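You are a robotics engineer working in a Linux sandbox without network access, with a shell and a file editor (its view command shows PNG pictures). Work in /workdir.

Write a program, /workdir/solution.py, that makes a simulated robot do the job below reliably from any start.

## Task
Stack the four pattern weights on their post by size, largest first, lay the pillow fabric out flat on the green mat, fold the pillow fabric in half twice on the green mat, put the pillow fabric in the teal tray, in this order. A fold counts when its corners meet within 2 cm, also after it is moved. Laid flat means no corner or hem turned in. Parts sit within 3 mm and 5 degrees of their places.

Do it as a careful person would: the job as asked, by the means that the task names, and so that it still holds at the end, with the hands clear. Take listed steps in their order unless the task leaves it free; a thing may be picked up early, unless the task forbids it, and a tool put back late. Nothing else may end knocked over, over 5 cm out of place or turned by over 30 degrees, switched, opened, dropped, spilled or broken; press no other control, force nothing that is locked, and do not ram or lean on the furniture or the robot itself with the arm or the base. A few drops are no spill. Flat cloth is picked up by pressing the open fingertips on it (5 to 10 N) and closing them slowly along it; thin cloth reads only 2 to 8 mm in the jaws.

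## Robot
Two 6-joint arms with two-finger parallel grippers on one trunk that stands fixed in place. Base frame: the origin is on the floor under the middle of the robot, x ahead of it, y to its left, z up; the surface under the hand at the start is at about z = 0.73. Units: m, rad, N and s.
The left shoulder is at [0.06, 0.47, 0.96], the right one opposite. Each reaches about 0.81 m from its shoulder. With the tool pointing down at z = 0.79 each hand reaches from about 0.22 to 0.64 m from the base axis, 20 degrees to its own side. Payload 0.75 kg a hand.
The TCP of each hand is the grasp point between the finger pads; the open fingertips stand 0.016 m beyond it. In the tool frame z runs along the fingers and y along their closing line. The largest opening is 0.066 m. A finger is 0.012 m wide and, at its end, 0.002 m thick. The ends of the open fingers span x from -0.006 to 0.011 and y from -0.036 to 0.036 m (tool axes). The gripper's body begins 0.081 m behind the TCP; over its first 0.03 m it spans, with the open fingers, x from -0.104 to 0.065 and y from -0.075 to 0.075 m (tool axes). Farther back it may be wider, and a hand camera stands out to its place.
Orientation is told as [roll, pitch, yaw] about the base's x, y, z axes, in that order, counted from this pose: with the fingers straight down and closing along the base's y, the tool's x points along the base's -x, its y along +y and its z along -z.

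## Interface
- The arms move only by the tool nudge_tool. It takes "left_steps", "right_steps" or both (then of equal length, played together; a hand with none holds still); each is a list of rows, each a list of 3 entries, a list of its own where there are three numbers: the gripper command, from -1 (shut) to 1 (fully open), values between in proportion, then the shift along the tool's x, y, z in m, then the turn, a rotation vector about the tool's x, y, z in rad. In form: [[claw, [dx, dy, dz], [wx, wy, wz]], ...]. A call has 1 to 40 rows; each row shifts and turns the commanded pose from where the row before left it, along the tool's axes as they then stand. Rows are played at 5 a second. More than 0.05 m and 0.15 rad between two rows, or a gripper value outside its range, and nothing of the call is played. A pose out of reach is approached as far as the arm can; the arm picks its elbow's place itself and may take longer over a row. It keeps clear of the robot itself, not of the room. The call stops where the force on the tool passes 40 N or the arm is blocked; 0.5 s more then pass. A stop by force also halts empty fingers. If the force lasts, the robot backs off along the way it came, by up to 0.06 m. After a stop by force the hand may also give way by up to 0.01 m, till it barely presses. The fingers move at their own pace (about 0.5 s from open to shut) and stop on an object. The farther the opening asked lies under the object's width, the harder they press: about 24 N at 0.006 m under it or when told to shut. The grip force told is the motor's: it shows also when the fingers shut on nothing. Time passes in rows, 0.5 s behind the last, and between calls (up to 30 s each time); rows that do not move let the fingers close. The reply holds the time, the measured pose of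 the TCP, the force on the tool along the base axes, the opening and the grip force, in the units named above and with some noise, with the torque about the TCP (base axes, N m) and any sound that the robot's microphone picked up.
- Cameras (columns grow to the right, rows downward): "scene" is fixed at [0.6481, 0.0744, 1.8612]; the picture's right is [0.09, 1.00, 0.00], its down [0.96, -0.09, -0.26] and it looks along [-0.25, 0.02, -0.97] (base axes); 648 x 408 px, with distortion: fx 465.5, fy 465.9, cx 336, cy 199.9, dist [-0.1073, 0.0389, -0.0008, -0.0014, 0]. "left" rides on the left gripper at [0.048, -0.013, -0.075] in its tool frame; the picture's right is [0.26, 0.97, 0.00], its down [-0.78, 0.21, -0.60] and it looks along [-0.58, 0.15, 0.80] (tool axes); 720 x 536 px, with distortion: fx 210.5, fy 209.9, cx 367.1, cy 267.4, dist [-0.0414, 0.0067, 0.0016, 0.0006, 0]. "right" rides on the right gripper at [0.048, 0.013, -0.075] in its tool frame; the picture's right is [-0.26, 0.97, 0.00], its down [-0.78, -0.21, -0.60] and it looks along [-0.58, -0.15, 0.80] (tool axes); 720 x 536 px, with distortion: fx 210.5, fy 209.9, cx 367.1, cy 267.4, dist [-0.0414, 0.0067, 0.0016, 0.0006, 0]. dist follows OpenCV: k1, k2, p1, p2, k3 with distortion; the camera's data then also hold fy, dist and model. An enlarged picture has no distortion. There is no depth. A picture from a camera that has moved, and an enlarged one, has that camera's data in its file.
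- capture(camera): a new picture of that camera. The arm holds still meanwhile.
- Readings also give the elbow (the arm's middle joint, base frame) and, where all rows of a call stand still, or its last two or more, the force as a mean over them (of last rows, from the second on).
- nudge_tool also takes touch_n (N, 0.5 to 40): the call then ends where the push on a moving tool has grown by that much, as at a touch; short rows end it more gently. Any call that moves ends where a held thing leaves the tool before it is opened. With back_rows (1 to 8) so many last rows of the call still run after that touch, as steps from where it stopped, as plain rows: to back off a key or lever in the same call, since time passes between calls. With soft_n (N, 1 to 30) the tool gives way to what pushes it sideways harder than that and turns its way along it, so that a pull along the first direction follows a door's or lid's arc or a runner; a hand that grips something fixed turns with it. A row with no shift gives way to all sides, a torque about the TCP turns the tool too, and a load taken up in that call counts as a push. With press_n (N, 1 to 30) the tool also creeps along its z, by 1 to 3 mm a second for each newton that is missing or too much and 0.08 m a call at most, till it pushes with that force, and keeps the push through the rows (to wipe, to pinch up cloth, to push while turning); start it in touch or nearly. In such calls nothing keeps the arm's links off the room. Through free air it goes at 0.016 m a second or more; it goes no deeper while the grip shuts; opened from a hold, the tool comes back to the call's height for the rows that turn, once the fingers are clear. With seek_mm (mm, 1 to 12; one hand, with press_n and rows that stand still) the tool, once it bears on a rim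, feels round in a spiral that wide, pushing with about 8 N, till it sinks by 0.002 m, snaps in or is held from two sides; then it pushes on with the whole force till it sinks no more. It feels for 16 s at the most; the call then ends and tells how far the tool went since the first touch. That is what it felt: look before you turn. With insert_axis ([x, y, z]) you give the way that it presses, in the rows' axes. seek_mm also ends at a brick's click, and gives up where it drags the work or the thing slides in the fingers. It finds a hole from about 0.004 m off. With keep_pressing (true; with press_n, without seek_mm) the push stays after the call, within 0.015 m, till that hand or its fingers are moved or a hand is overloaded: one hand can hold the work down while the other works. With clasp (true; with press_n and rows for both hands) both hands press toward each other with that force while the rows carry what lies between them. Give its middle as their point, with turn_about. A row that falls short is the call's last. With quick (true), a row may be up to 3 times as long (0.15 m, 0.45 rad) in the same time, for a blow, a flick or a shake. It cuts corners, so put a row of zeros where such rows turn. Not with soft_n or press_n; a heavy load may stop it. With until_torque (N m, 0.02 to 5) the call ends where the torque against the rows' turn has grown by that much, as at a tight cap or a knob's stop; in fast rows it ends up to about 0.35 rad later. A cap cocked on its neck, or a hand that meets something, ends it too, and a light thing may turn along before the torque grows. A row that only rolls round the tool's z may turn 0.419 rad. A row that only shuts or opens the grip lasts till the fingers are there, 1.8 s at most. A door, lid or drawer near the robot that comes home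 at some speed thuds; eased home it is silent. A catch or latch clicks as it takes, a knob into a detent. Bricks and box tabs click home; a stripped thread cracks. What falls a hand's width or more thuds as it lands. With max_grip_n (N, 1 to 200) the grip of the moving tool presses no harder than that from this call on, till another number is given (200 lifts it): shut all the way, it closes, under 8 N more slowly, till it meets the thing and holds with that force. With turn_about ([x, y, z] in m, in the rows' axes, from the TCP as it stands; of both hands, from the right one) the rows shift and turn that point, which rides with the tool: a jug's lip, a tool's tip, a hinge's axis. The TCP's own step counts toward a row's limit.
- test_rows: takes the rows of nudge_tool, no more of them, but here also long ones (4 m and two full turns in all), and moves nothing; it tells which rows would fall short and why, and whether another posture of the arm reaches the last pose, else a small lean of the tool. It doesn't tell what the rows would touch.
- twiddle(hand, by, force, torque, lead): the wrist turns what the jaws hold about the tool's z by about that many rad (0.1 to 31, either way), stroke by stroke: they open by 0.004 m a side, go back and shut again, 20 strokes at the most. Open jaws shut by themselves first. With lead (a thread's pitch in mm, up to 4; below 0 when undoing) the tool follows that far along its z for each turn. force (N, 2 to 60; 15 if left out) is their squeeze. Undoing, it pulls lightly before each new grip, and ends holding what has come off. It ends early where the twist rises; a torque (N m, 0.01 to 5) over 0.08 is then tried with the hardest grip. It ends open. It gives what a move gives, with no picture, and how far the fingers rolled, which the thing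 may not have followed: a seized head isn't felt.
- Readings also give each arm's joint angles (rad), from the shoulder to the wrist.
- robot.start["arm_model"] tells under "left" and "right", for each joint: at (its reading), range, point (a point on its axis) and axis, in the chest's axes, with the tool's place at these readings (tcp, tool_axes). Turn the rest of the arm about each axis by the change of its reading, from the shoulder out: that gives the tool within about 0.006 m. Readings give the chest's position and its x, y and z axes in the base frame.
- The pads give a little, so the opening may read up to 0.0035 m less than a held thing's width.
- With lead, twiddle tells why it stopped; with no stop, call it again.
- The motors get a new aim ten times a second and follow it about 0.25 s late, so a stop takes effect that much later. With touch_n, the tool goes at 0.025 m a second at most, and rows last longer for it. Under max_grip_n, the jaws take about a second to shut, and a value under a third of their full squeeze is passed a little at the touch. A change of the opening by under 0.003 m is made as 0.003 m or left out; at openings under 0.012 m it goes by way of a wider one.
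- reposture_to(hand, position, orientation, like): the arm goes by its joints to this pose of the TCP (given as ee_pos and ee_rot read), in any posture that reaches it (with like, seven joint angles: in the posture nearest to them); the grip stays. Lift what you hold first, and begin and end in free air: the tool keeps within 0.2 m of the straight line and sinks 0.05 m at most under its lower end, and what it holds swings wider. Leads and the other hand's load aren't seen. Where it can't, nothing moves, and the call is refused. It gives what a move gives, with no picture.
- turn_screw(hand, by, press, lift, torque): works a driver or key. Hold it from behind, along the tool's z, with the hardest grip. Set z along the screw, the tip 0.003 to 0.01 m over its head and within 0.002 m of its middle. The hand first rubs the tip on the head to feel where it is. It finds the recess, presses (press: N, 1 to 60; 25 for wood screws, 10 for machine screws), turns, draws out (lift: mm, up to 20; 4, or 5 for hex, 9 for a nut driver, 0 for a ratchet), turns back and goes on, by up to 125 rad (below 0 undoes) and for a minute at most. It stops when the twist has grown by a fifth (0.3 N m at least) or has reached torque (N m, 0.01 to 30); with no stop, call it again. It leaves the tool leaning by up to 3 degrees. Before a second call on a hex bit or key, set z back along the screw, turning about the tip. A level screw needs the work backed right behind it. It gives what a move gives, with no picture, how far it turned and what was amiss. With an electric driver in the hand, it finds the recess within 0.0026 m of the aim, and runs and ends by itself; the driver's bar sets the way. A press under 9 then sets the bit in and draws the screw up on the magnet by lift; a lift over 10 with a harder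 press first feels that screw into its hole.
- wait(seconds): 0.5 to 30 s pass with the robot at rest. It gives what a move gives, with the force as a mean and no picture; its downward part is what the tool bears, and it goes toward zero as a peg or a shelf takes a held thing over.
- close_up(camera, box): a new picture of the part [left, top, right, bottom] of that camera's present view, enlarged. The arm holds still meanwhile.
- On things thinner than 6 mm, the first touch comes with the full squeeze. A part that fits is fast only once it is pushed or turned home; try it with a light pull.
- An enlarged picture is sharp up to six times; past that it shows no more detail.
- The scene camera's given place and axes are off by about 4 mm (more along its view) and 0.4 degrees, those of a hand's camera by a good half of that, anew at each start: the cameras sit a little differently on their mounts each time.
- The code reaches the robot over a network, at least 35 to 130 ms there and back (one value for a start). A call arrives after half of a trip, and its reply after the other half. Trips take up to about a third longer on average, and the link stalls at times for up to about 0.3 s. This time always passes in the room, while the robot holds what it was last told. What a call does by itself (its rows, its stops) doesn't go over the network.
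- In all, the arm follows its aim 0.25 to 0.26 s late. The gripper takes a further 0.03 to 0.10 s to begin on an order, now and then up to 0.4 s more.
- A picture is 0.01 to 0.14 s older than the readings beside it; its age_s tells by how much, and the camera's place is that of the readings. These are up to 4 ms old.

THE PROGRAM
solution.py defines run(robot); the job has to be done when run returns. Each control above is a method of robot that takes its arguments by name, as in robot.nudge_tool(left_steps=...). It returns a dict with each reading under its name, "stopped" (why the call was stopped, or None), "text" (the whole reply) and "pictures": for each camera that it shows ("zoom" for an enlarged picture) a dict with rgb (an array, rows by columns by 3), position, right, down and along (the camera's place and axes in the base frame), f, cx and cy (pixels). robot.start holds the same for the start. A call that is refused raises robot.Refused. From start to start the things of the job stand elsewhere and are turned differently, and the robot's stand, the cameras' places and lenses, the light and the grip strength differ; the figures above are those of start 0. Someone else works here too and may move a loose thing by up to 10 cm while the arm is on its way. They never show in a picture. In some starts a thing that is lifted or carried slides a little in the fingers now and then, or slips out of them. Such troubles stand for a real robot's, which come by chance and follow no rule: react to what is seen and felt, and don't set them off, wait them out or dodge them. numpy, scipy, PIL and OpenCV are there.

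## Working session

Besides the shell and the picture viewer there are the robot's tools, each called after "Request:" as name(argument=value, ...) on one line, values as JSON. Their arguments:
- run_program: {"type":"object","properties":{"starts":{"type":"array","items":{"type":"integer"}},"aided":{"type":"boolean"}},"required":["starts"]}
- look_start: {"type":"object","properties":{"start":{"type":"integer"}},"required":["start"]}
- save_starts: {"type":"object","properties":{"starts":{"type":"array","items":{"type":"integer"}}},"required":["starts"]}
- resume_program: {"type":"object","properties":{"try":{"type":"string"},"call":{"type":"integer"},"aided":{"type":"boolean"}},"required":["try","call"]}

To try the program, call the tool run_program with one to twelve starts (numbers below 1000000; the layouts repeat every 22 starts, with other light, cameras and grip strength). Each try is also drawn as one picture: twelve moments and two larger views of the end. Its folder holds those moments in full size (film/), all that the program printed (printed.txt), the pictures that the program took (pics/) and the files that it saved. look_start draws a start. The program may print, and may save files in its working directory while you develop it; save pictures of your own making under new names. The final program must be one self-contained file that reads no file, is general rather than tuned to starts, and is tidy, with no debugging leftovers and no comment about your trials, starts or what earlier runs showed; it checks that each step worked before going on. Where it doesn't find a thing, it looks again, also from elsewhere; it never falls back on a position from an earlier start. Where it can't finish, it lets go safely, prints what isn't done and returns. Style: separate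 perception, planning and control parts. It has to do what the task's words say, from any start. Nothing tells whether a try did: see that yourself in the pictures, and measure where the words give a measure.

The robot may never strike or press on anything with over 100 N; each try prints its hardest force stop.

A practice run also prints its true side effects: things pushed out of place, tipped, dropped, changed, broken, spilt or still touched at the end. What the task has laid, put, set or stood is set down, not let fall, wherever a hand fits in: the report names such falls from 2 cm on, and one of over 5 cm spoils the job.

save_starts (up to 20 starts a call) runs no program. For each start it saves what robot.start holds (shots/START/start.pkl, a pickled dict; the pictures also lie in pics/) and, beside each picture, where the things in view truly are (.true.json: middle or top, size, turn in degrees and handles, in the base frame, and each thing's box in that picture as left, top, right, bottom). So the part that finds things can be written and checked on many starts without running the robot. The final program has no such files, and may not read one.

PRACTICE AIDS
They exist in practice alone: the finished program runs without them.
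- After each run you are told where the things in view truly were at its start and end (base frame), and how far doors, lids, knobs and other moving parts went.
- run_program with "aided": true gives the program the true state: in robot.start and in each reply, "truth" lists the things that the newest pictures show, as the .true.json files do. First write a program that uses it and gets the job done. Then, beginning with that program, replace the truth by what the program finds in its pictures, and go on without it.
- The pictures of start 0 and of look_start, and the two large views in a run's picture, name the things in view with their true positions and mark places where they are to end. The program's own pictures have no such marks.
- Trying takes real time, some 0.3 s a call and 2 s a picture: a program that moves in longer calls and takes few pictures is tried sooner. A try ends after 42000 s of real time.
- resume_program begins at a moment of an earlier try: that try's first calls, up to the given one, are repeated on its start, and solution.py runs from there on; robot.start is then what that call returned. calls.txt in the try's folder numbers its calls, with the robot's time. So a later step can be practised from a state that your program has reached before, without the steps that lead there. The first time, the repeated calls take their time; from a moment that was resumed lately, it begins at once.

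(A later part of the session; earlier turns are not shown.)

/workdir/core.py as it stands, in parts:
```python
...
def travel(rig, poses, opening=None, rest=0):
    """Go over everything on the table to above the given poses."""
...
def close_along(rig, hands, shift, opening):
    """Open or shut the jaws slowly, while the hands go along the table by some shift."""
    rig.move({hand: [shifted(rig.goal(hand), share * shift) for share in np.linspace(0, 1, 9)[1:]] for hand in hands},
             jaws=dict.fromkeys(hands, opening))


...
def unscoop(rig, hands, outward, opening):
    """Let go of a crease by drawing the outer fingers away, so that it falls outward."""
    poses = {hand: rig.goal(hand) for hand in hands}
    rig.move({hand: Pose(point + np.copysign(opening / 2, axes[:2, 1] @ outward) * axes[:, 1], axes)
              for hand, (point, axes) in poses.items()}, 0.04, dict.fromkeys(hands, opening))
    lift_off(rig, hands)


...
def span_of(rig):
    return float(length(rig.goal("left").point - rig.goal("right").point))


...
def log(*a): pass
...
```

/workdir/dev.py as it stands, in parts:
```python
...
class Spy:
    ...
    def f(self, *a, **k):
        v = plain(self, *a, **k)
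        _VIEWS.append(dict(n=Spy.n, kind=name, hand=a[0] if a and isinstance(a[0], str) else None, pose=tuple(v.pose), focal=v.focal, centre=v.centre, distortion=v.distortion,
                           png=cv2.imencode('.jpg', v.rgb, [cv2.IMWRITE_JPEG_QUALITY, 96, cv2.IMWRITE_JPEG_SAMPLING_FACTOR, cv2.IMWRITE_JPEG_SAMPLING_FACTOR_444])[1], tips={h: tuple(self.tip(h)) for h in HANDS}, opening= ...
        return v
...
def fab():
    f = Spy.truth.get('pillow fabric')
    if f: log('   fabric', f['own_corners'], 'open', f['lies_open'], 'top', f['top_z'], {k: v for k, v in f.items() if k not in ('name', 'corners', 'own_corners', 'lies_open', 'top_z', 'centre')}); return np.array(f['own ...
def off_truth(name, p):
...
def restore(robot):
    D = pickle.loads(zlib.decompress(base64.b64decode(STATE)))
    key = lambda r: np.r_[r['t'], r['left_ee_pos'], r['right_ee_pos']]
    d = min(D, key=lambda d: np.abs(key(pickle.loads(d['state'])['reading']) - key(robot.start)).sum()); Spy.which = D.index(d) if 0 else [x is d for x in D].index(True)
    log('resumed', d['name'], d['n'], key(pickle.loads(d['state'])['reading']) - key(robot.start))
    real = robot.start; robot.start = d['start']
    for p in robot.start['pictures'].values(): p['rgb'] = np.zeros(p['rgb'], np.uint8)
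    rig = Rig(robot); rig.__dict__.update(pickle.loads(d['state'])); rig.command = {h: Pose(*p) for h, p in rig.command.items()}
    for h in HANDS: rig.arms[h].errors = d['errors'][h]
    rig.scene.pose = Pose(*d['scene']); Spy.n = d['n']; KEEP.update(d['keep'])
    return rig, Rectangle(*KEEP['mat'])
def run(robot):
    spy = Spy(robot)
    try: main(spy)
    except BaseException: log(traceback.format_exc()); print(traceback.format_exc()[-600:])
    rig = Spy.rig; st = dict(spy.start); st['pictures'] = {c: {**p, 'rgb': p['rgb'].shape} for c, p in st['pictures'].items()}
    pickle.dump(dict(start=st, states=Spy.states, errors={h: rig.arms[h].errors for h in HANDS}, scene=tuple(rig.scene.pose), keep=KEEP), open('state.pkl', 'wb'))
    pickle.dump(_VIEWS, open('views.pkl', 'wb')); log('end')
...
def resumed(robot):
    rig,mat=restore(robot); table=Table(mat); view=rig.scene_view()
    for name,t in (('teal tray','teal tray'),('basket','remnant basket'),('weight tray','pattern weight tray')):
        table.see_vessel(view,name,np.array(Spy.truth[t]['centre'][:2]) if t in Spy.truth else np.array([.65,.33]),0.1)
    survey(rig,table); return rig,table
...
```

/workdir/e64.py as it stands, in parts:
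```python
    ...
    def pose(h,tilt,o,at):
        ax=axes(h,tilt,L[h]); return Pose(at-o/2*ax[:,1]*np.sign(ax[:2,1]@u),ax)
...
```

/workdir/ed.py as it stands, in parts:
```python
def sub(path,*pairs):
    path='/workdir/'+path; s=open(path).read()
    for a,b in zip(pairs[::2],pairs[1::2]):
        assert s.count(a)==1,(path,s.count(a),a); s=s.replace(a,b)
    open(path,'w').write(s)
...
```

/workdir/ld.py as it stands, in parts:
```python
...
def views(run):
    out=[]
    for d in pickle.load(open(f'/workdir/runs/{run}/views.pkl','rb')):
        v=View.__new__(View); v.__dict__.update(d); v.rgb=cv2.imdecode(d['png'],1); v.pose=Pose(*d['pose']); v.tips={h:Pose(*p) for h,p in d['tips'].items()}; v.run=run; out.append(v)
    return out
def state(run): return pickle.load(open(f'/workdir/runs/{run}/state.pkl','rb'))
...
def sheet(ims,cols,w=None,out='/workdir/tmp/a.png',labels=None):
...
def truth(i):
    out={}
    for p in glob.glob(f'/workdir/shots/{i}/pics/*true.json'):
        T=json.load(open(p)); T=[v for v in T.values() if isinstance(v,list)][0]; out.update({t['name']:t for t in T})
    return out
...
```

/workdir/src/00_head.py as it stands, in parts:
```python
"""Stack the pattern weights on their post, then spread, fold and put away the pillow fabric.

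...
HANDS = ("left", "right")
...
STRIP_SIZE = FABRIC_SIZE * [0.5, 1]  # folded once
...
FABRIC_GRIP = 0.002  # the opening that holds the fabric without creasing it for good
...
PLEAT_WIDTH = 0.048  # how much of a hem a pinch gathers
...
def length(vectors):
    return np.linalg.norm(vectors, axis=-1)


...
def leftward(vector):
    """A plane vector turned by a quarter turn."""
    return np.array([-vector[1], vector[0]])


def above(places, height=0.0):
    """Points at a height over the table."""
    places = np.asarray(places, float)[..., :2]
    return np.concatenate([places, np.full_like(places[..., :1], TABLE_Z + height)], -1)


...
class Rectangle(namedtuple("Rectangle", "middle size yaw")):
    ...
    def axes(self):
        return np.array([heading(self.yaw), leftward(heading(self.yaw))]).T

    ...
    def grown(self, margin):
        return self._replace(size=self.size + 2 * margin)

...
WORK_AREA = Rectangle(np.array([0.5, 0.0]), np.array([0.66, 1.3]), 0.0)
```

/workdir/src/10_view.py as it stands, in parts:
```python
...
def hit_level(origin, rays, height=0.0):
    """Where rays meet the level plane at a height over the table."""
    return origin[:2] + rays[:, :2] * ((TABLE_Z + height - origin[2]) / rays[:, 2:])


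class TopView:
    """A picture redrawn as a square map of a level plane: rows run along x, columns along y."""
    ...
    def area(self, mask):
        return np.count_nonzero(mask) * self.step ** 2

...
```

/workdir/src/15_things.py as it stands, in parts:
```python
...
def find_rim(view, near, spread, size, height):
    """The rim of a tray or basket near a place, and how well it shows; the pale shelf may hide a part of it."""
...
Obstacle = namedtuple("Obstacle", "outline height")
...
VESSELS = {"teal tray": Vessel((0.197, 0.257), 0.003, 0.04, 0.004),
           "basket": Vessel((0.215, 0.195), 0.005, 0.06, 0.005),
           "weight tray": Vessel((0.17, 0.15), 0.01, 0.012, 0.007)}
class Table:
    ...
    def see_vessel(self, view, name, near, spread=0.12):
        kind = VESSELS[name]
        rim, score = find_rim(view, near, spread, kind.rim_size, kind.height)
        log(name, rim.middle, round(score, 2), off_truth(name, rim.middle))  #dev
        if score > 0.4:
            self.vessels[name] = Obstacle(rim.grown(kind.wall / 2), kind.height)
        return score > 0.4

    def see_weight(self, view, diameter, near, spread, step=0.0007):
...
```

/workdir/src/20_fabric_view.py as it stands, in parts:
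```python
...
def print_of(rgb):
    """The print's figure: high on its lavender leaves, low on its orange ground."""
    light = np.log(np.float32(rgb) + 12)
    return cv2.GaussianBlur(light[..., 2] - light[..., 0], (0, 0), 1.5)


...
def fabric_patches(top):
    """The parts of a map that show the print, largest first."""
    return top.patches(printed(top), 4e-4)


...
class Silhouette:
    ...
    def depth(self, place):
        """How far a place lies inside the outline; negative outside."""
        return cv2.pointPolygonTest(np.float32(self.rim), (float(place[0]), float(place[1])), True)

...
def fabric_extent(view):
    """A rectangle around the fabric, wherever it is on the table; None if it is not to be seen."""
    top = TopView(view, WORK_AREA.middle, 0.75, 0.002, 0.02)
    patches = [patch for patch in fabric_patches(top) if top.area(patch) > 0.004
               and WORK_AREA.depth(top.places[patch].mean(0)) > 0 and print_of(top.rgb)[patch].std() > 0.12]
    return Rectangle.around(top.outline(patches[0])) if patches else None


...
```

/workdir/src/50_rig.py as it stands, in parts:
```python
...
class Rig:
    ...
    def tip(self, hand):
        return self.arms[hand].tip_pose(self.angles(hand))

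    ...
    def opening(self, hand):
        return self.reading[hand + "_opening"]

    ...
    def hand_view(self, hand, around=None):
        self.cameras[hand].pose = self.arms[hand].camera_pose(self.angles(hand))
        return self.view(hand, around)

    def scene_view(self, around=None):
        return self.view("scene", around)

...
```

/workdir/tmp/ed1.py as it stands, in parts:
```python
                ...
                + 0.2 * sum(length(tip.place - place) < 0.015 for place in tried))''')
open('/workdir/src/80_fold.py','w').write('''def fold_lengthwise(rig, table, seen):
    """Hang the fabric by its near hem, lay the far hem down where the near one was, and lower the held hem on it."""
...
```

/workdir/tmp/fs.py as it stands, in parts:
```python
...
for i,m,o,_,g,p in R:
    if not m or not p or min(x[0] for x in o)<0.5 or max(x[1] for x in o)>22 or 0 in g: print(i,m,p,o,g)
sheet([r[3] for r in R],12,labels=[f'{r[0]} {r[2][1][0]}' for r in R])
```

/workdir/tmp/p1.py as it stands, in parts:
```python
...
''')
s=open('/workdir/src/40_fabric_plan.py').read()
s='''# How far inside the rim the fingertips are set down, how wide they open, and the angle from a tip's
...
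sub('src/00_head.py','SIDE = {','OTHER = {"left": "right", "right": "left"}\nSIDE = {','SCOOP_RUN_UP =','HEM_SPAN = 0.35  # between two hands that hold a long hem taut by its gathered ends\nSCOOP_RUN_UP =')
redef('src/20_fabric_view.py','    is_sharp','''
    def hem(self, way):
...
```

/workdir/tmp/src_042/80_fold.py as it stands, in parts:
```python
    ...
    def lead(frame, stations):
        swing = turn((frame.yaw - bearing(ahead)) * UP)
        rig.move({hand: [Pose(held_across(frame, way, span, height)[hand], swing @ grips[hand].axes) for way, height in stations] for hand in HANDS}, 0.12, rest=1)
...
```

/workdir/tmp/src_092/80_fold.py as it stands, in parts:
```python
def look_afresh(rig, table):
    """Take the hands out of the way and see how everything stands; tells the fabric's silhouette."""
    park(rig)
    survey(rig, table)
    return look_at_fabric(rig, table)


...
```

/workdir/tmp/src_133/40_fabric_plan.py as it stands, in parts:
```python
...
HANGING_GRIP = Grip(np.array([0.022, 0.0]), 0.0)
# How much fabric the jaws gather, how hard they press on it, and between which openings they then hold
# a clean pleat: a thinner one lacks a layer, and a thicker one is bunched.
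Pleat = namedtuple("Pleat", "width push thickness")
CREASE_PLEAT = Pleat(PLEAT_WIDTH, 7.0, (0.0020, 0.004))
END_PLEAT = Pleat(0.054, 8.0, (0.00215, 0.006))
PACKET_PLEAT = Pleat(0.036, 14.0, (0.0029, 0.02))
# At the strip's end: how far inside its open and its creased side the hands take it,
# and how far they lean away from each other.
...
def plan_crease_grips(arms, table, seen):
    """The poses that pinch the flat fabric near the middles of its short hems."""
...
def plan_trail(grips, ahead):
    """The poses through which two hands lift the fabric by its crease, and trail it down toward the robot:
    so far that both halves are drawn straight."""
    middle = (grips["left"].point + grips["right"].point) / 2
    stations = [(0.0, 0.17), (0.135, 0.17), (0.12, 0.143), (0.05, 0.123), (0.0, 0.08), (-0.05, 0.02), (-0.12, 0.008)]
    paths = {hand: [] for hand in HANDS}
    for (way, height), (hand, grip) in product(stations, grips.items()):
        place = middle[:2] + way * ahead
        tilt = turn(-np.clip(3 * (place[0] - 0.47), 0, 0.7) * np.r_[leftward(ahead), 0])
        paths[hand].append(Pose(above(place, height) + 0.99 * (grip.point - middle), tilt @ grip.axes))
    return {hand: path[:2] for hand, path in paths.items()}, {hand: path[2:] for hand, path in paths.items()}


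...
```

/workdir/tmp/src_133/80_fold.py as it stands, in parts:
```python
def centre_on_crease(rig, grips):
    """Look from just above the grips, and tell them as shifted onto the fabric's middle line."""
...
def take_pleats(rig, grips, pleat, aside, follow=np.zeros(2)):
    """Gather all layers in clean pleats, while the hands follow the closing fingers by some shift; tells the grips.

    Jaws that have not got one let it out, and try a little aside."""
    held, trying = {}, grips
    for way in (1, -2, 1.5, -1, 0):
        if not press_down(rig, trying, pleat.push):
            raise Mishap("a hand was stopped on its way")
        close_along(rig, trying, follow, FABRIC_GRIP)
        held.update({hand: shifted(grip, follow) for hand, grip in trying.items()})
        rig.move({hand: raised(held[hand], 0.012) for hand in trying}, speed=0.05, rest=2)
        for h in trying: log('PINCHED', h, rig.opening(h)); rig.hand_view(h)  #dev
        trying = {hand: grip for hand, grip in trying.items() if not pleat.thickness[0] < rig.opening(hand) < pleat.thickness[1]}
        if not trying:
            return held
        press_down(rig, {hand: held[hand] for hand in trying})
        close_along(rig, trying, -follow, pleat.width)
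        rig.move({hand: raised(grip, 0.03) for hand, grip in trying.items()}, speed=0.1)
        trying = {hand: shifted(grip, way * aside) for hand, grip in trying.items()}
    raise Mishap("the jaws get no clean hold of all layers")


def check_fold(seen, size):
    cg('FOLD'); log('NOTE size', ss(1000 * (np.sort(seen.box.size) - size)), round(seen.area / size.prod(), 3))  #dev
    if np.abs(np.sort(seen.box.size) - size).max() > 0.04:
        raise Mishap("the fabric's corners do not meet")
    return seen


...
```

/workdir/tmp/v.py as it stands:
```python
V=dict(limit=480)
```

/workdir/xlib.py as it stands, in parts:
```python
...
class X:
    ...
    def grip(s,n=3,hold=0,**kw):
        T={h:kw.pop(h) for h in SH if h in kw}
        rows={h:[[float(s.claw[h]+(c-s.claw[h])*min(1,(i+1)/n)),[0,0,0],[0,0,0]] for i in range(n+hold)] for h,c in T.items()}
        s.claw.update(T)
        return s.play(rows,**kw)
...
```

View /workdir/tmp/a.png

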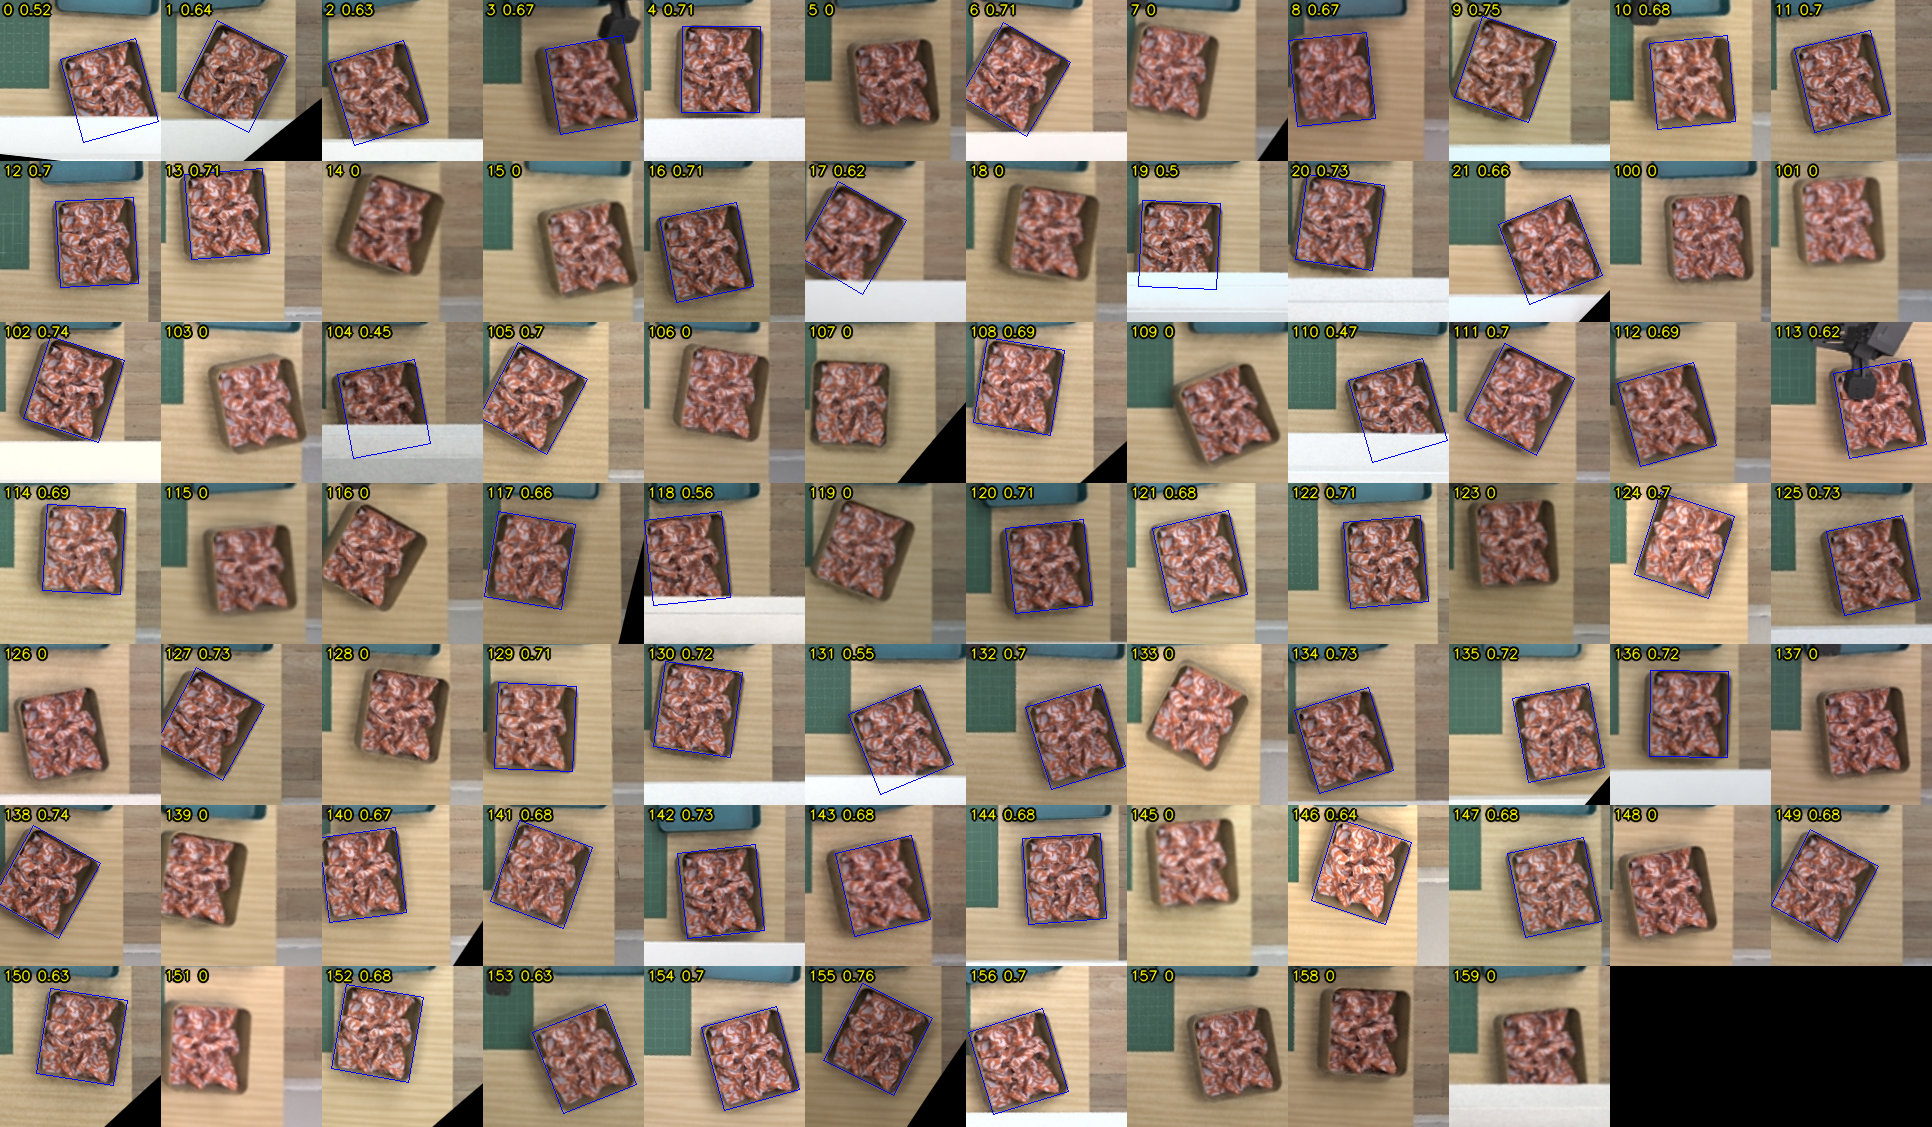

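```bash
cd /workdir && python3 - <<'E'
from ed import *
sub('src/20_fabric_view.py','''    patches = [patch for patch in fabric_patches(top) if top.area(patch) > 0.004
               and WORK_AREA.depth(top.places[patch].mean(0)) > 0 and print_of(top.rgb)[patch].std() > 0.12]
''','''    patches = [patch for patch in fabric_patches(top)
               if top.area(patch) > 0.004 and WORK_AREA.depth(top.places[patch].mean(0)) > 0]
''')
sub('src/15_things.py','''        if score > 0.4:
            self.vessels[name] = Obstacle(rim.grown(kind.wall / 2), kind.height)
        return score > 0.4
''','''        if score > (0.45 if name in self.vessels else 0.33):
            self.vessels[name] = Obstacle(rim.grown(kind.wall / 2), kind.height)
''')
sub('dev.py',"    for h in HANDS: rig.arms[h].errors = d['errors'][h]\n","    for h in HANDS: rig.arms[h].errors = d['errors'][h]\n    rig.gains = d.get('gains', rig.gains)\n","scene=tuple(rig.scene.pose), keep","scene=tuple(rig.scene.pose), gains=rig.gains, keep")
E
./mk.py; sed -i 's/ or 0 in g: print(i,m,p,o,g)/: print(i,m,p,o)/' tmp/fs.py; python3 tmp/fs.py; python3 - <<'E'
from ld import *
v=[v for v in views('133_start24') if v.n==37][0]; f=fabric_extent(v); print(find_rim(v,f.middle,0.08,VESSELS['basket'].rim_size,0.06), v.truth['remnant basket'])
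E
```

```text
104 True True [(0.84, 6), (0.45, -1), (0.79, 6)]
110 True True [(0.83, -1), (0.47, -1), (0.71, 13)]
113 True True [(0.44, 7), (0.62, 8), (0.7, 8)]
139 True True [(0.6, 39), (0.71, 15), (0.82, 8)]
(Rectangle(middle=array([0.6972, 0.3317]), size=array([0.215, 0.195]), yaw=np.float64(0.2800000000000009)), 0.4455104470252991) {'name': 'remnant basket', 'centre': [0.698, 0.34, 0.76], 'size': [0.2, 0.22, 0.06], 'yaw': -74.0, 'tilt': 0, 'foot_top_z': [0.73, 0.79]}
```

View /workdir/tmp/a.png

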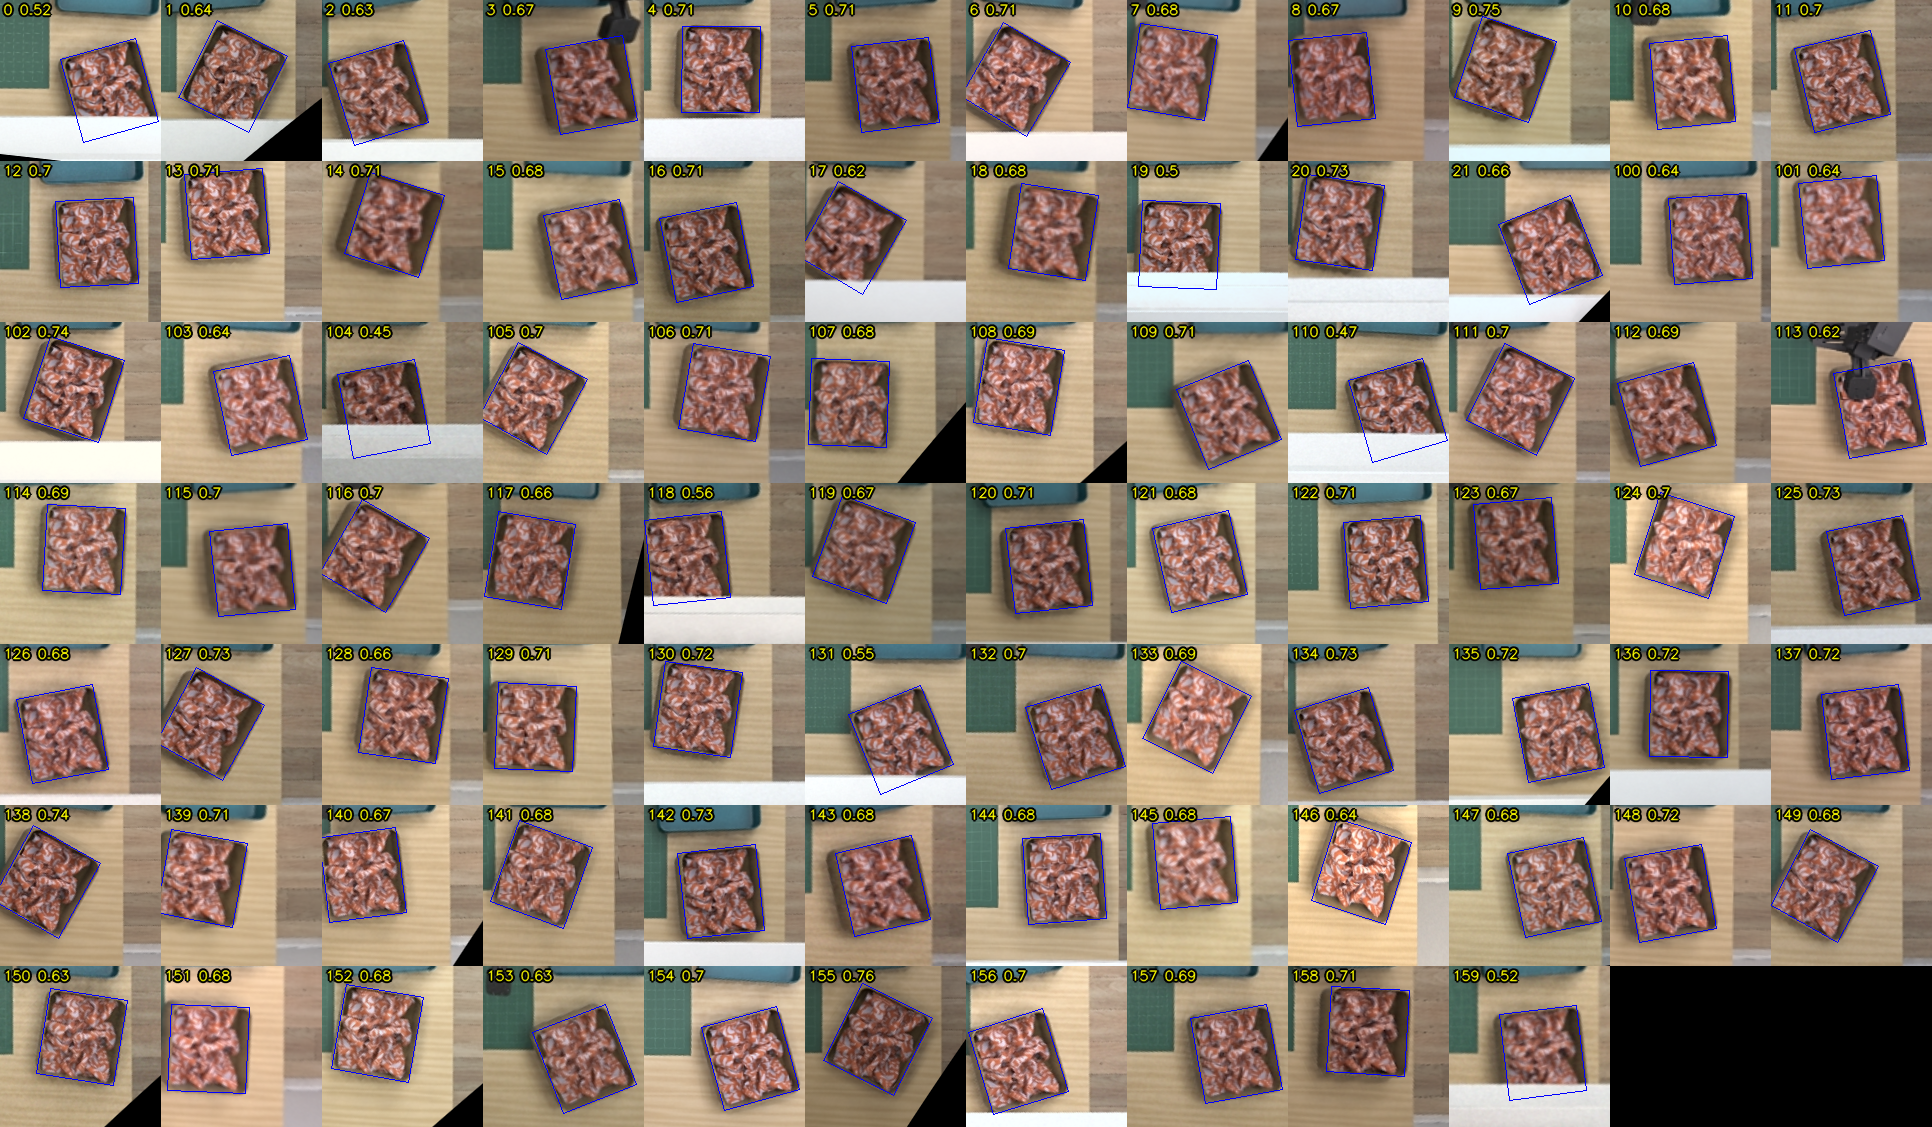

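```bash
cd /workdir && H=1 python3 tmp/hv.py 133 6 26:113-124 33:173-208 31:220-240 22:133-134; R=0.33 ; grep -E "^\[(11[0-9]|12[0-9]|13[0-6]) " runs/133_start26/log.txt | cut -c1-170
```

```text
[110 146s 654r]    left [0.4319 0.1666 0.731 ] err [ 2.8 -0.   5.1] [-0.2 -0.5  0.1] F [-1.8, 2.7, 12.2] o 0.048 q [ 0.67  0.82  1.38  0.03  0.94 -0.75]
[110 146s 654r]    right [ 0.4817 -0.2014  0.7307] err [3.4 1.1 5.3] [ 0.2 -0.6 -0.2] F [0.8, -0.4, 15.0] o 0.0477 q [ 0.54  0.87  1.27 -0.05  1.04 -1.21]
[112 151s 685r]    >> nudge_tool ['stopped in row 4 (left hand): the held thing left the tool; the commanded pose is now the measured one']
[112 151s 685r] STOP stopped in row 4 (left hand): the held thing left the tool; the commanded pose is now the measured one
[113 152s 688r] PINCHED left 0.0019
[114 152s 690r] PINCHED right 0.0022
[116 153s 699r]    left [0.4334 0.1641 0.7312] err [ 1.4 -1.   3.5] [-0.2 -0.4 -0.2] F [-3.8, 1.2, 7.9] o 0.0019 q [ 0.67  0.82  1.36  0.04  0.95 -0.75]
[121 158s 726r]    left [0.4298 0.1704 0.731 ] err [ 2.1 -1.8  5.1] [-0.3 -0.4 -0.2] F [-2.6, 0.5, 10.1] o 0.048 q [ 0.66  0.81  1.4   0.04  0.93 -0.76]
[122 162s 745r]    >> nudge_tool ['stopped in row 7 (left hand): the held thing left the tool; the commanded pose is now the measured one']
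[122 162s 745r] STOP stopped in row 7 (left hand): the held thing left the tool; the commanded pose is now the measured one
[124 164s 758r] PINCHED left 0.0022
[126 167s 776r]    >> nudge_tool ['stopped in row 9 (right hand): the held thing left the tool; the commanded pose is now the measured one']
[126 167s 776r] STOP stopped in row 9 (right hand): the held thing left the tool; the commanded pose is now the measured one
[134 179s 833r] post [ 0.5399 -0.3412] 0.73 ('off', [-1.1, -0.2], 0.772)
[134 179s 834r] teal tray [0.3483 0.3652] 0.84 ('off', [1.3, -1.8], 0.75)
[134 179s 834r] basket [0.6103 0.4055] 0.75 ('off', [0.3, -1.5], 0.76)
[134 179s 835r] weight tray [ 0.3573 -0.3786] 0.8 ('off', [-1.7, 0.4], 0.736)
[136 179s 838r]    fabric [[0.594, -0.139, 0.731], [0.448, 0.205, 0.731], [0.443, 0.228, 0.731], [0.598, -0.13, 0.731]] open 0.38 top 0.77 {}
[136 179s 838r]    seen 0.0496 Rectangle(middle=array([0.4603, 0.0418]), size=array([0.1674, 0.4073]), yaw=np.float64(0.5588934497880372))
[136 179s 838r] NOTE FOLD[146,-344,0][155,-358,0]
[136 179s 838r] NOTE size [12,-28] 0.735
```

View /workdir/tmp/a.png

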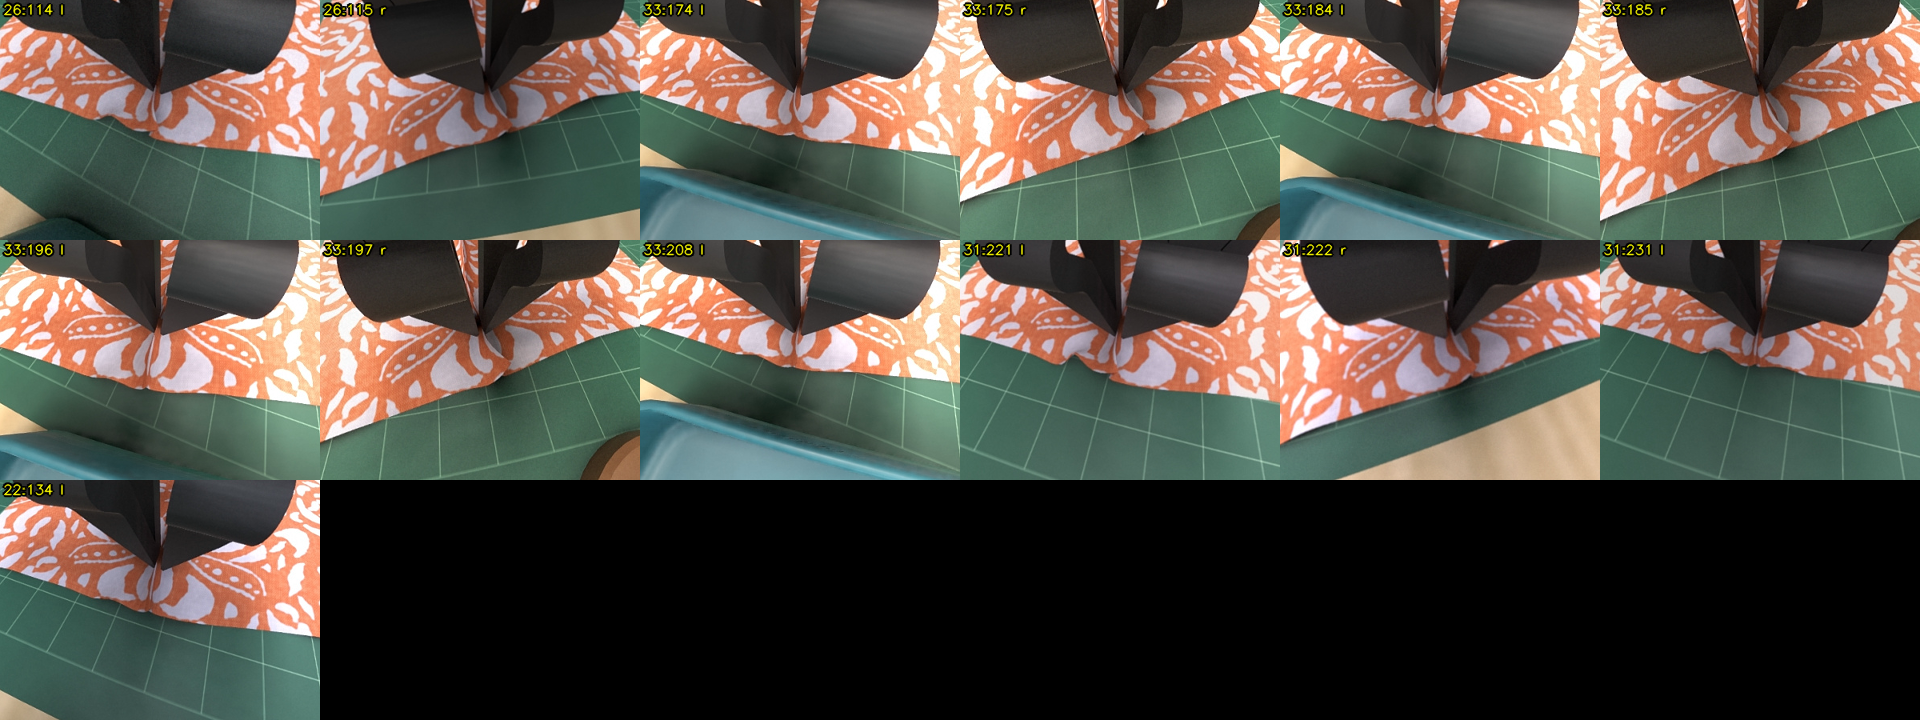

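```bash
cd /workdir && cat > tmp/pk.py <<'E'
import sys; sys.path.insert(0,'/workdir')
from ld import *
# pk.py cols R run:start:n ...  top views about the mean of the true corners
ims=[];lab=[]; cols=int(sys.argv[1]); R=float(sys.argv[2]); w=1920//cols
for a in sys.argv[3:]:
    rr,s,ns=a.split(':'); r=os.path.basename((glob.glob(f'/workdir/runs/{rr}_start{s}')+glob.glob(f'/workdir/runs/{rr}_start{s}_*'))[0]); K=state(r)['keep']
    for v in views(r):
        if v.n in map(int,ns.split(',')):
            C=np.array(v.truth['pillow fabric']['own_corners'])+K['off']; mid=C.mean(0)[:2]+np.array(eval(os.environ.get('D','(0,0)')))
            t=TopView(v,mid,R,2*R/(w-1),0.002); im=t.rgb.copy()
            for k,c in enumerate(C):
                q=tuple(int(x) for x in ((hit_level(v.pose.point,(c-v.pose.point)[None],0.002)[0]-t.origin)/t.step)[::-1]); cv2.circle(im,q,2,(0,0,255),-1); cv2.putText(im,f'{k}',(q[0]+3,q[1]-2),0,0.45,(0,255,255),1,cv2.LINE_AA)
            ims.append(im); lab.append(f'{s}:{v.n} f{v.focal[0]:.0f}')
sheet(ims,cols,labels=lab)
E
D="(-0.08,0.05)" python3 tmp/pk.py 5 0.15 133:22:175 133:23:157 133:27:180 133:31:282 133:34:219 133:22:189 133:23:171 133:27:194 133:31:296 133:34:233
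```

```text
(no output)
```

View /workdir/tmp/a.png

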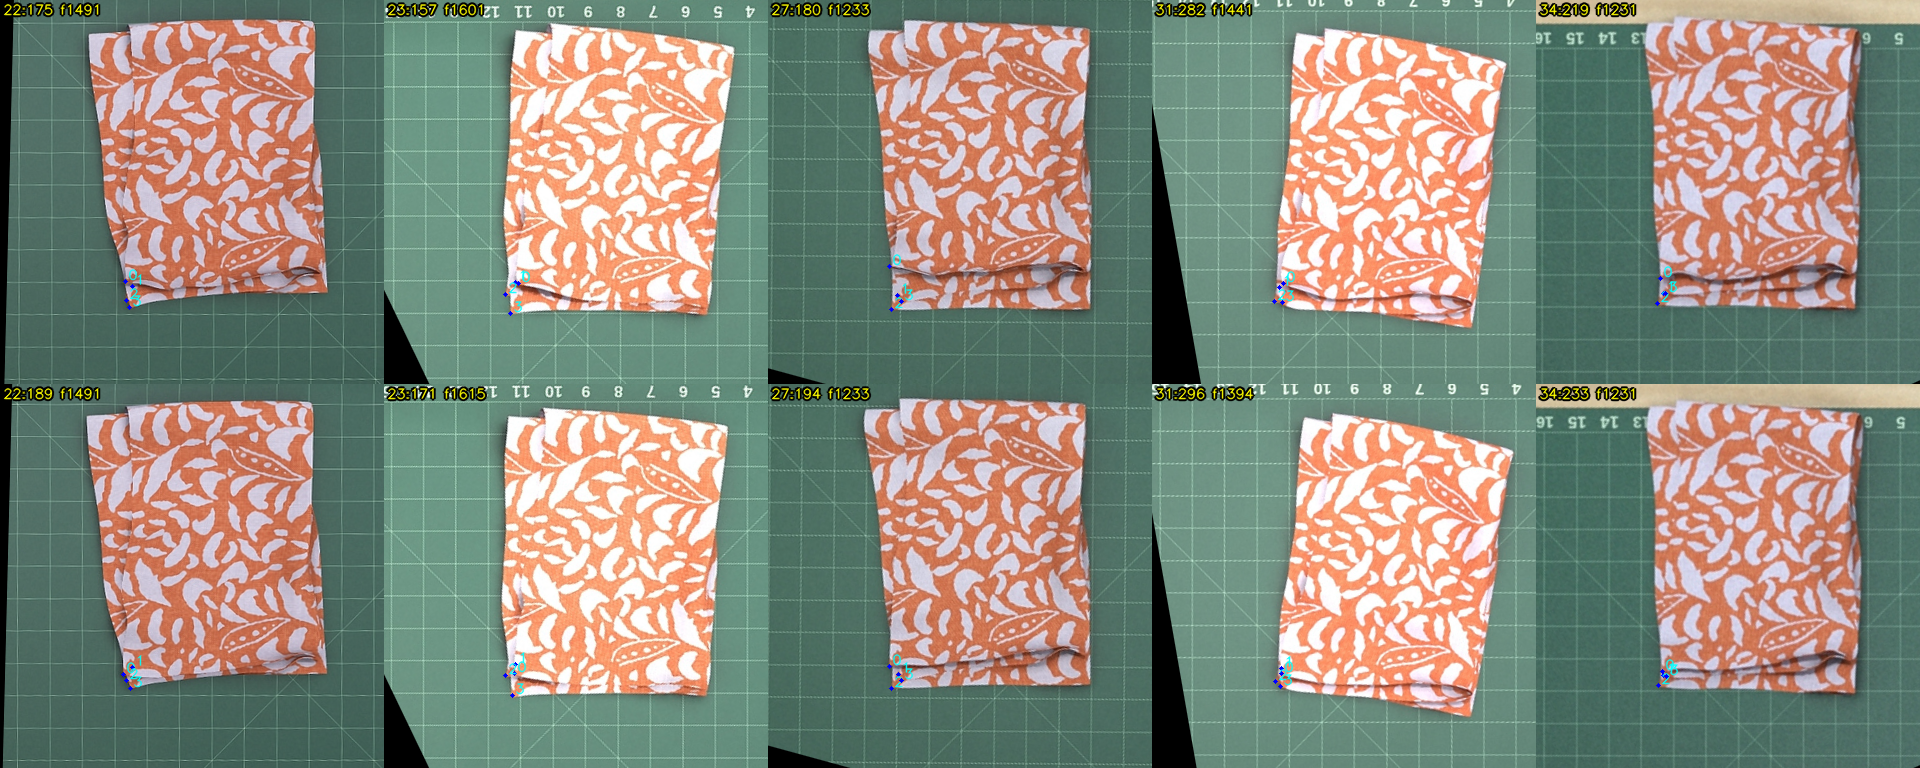

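```bash
cd /workdir && python3 tmp/pk.py 5 0.26 133:22:143 133:23:125 133:27:146 133:31:250 133:34:185 133:22:154 133:23:136 133:27:157 133:31:261 133:34:196 133:22:165 133:23:147 133:27:168 133:31:272 133:34:207
```

```text
(no output)
```

View /workdir/tmp/a.png

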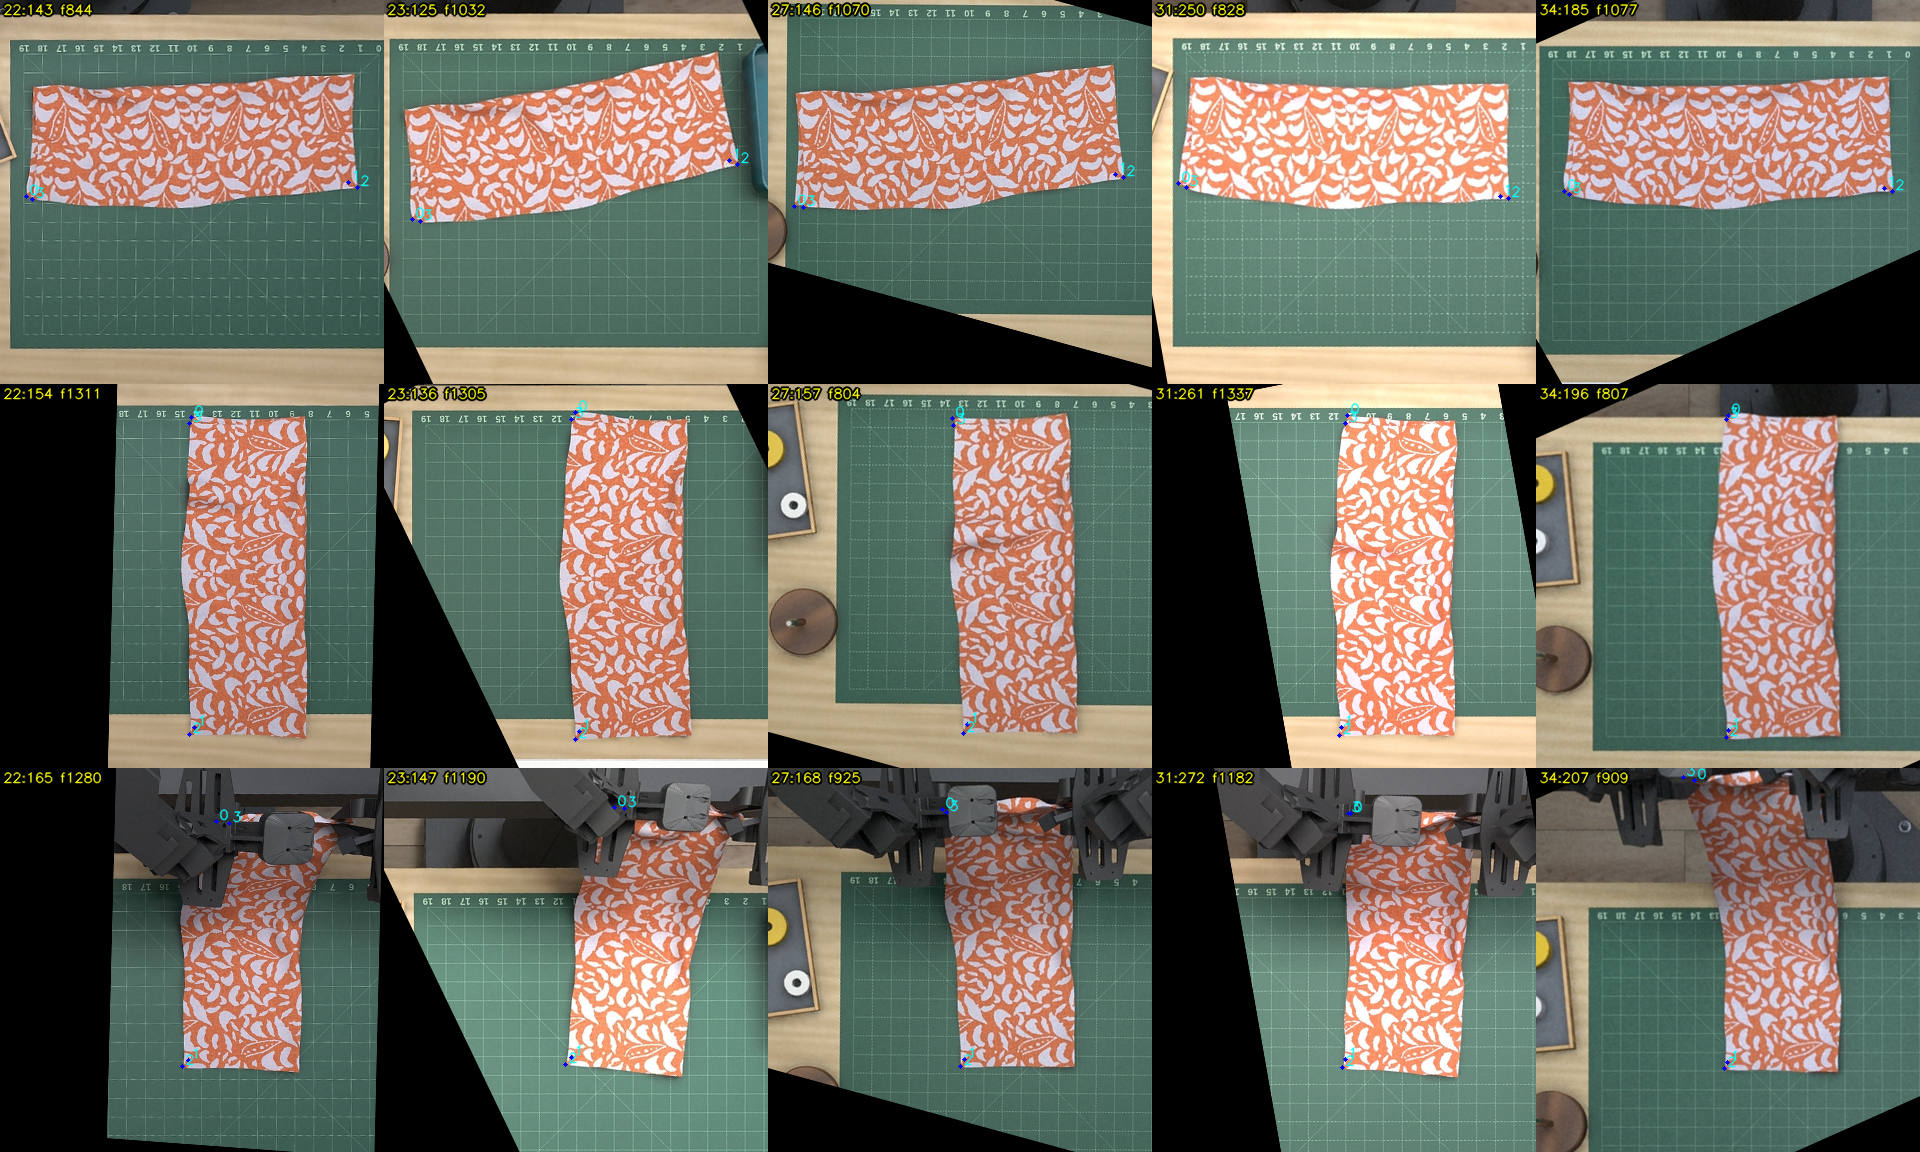

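```bash
cd /workdir && python3 - <<'E'
from ed import *
sub('src/40_fabric_plan.py','''Pleat = namedtuple("Pleat", "width push thickness")
CREASE_PLEAT = Pleat(PLEAT_WIDTH, 7.0, (0.0020, 0.004))
END_PLEAT = Pleat(0.054, 8.0, (0.00215, 0.006))
PACKET_PLEAT = Pleat(0.036, 14.0, (0.0029, 0.02))
''','''Pleat = namedtuple("Pleat", "width push grip thickness")
CREASE_PLEAT = Pleat(PLEAT_WIDTH, 7.0, 0.001, (0.0013, 0.004))
END_PLEAT = Pleat(0.054, 8.0, FABRIC_GRIP, (0.00215, 0.006))
PACKET_PLEAT = Pleat(0.036, 14.0, FABRIC_GRIP, (0.0029, 0.0065))
''','''# How much fabric the jaws gather, how hard they press on it, and between which openings they then hold
# a clean pleat''','''# How much fabric the jaws gather, how hard they press on it, how far they shut, and between which openings
# they then hold a clean pleat''',"+ 0.99 * (grip.point - middle)","+ P.get('taut', 0.99) * (grip.point - middle)")
sub('src/80_fold.py','close_along(rig, trying, follow, FABRIC_GRIP)','close_along(rig, trying, follow, pleat.grip)')
E
cat > e72.py <<'E'
def main(robot):
    rig,table=resumed(robot); P.update(V.get('P',{})); log('NOTE',str(V).replace("'",'').replace(' ','')); seen=look_afresh(rig,table)
    pleat=CREASE_PLEAT._replace(**V.get('pleat',{}))
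    grips, ahead = plan_crease_grips(rig.arms, table, seen), seen.box.axes[:, 0]
    travel(rig, grips, pleat.width)
    grips = take_pleats(rig, centre_on_crease(rig, grips), pleat, 0.004 * leftward(ahead))
    a,b=plan_trail(grips, ahead)
    for paths in ({h:p[:1] for h,p in a.items()},{h:p[1:] for h,p in a.items()},{h:p[:3] for h,p in b.items()},{h:p[3:] for h,p in b.items()}):
        lead(rig, paths, speed=0.12, rest=2)
        rig.scene_view(above(seen.box.grown(0.05).corners)); rig.hand_view('right'); C=TC3(); log('NOTE',ss(C[0]-C[3]),ss(C[1]-C[2]),round(1000*span_of(rig)),round(1000*length(rig.tip('left').point-rig.tip('right').point)),rig.opening('left'),rig.opening('right'))
    unscoop(rig, HANDS, -ahead, 0.03)
    check_fold(look_afresh(rig, table), STRIP_SIZE); two('end')
E
cat v.sh; ./v.sh e72.py "{'P':{'taut':1.02}}" 133_start23:105; grep -n "^105 \|^10[4-6]" runs/133_start23/calls.txt | head -4 | cut -c1-100
```

```text
#!/bin/bash
# v.sh experiment 'variant' run:call...
e=$1; echo "V=$2" > tmp/v.py; shift; shift; ./mk.py $e,tmp/v.py "$@"
104:104 148.6 s capture
105:105 148.8 s close_up
106:106 152.8 s nudge_tool
```

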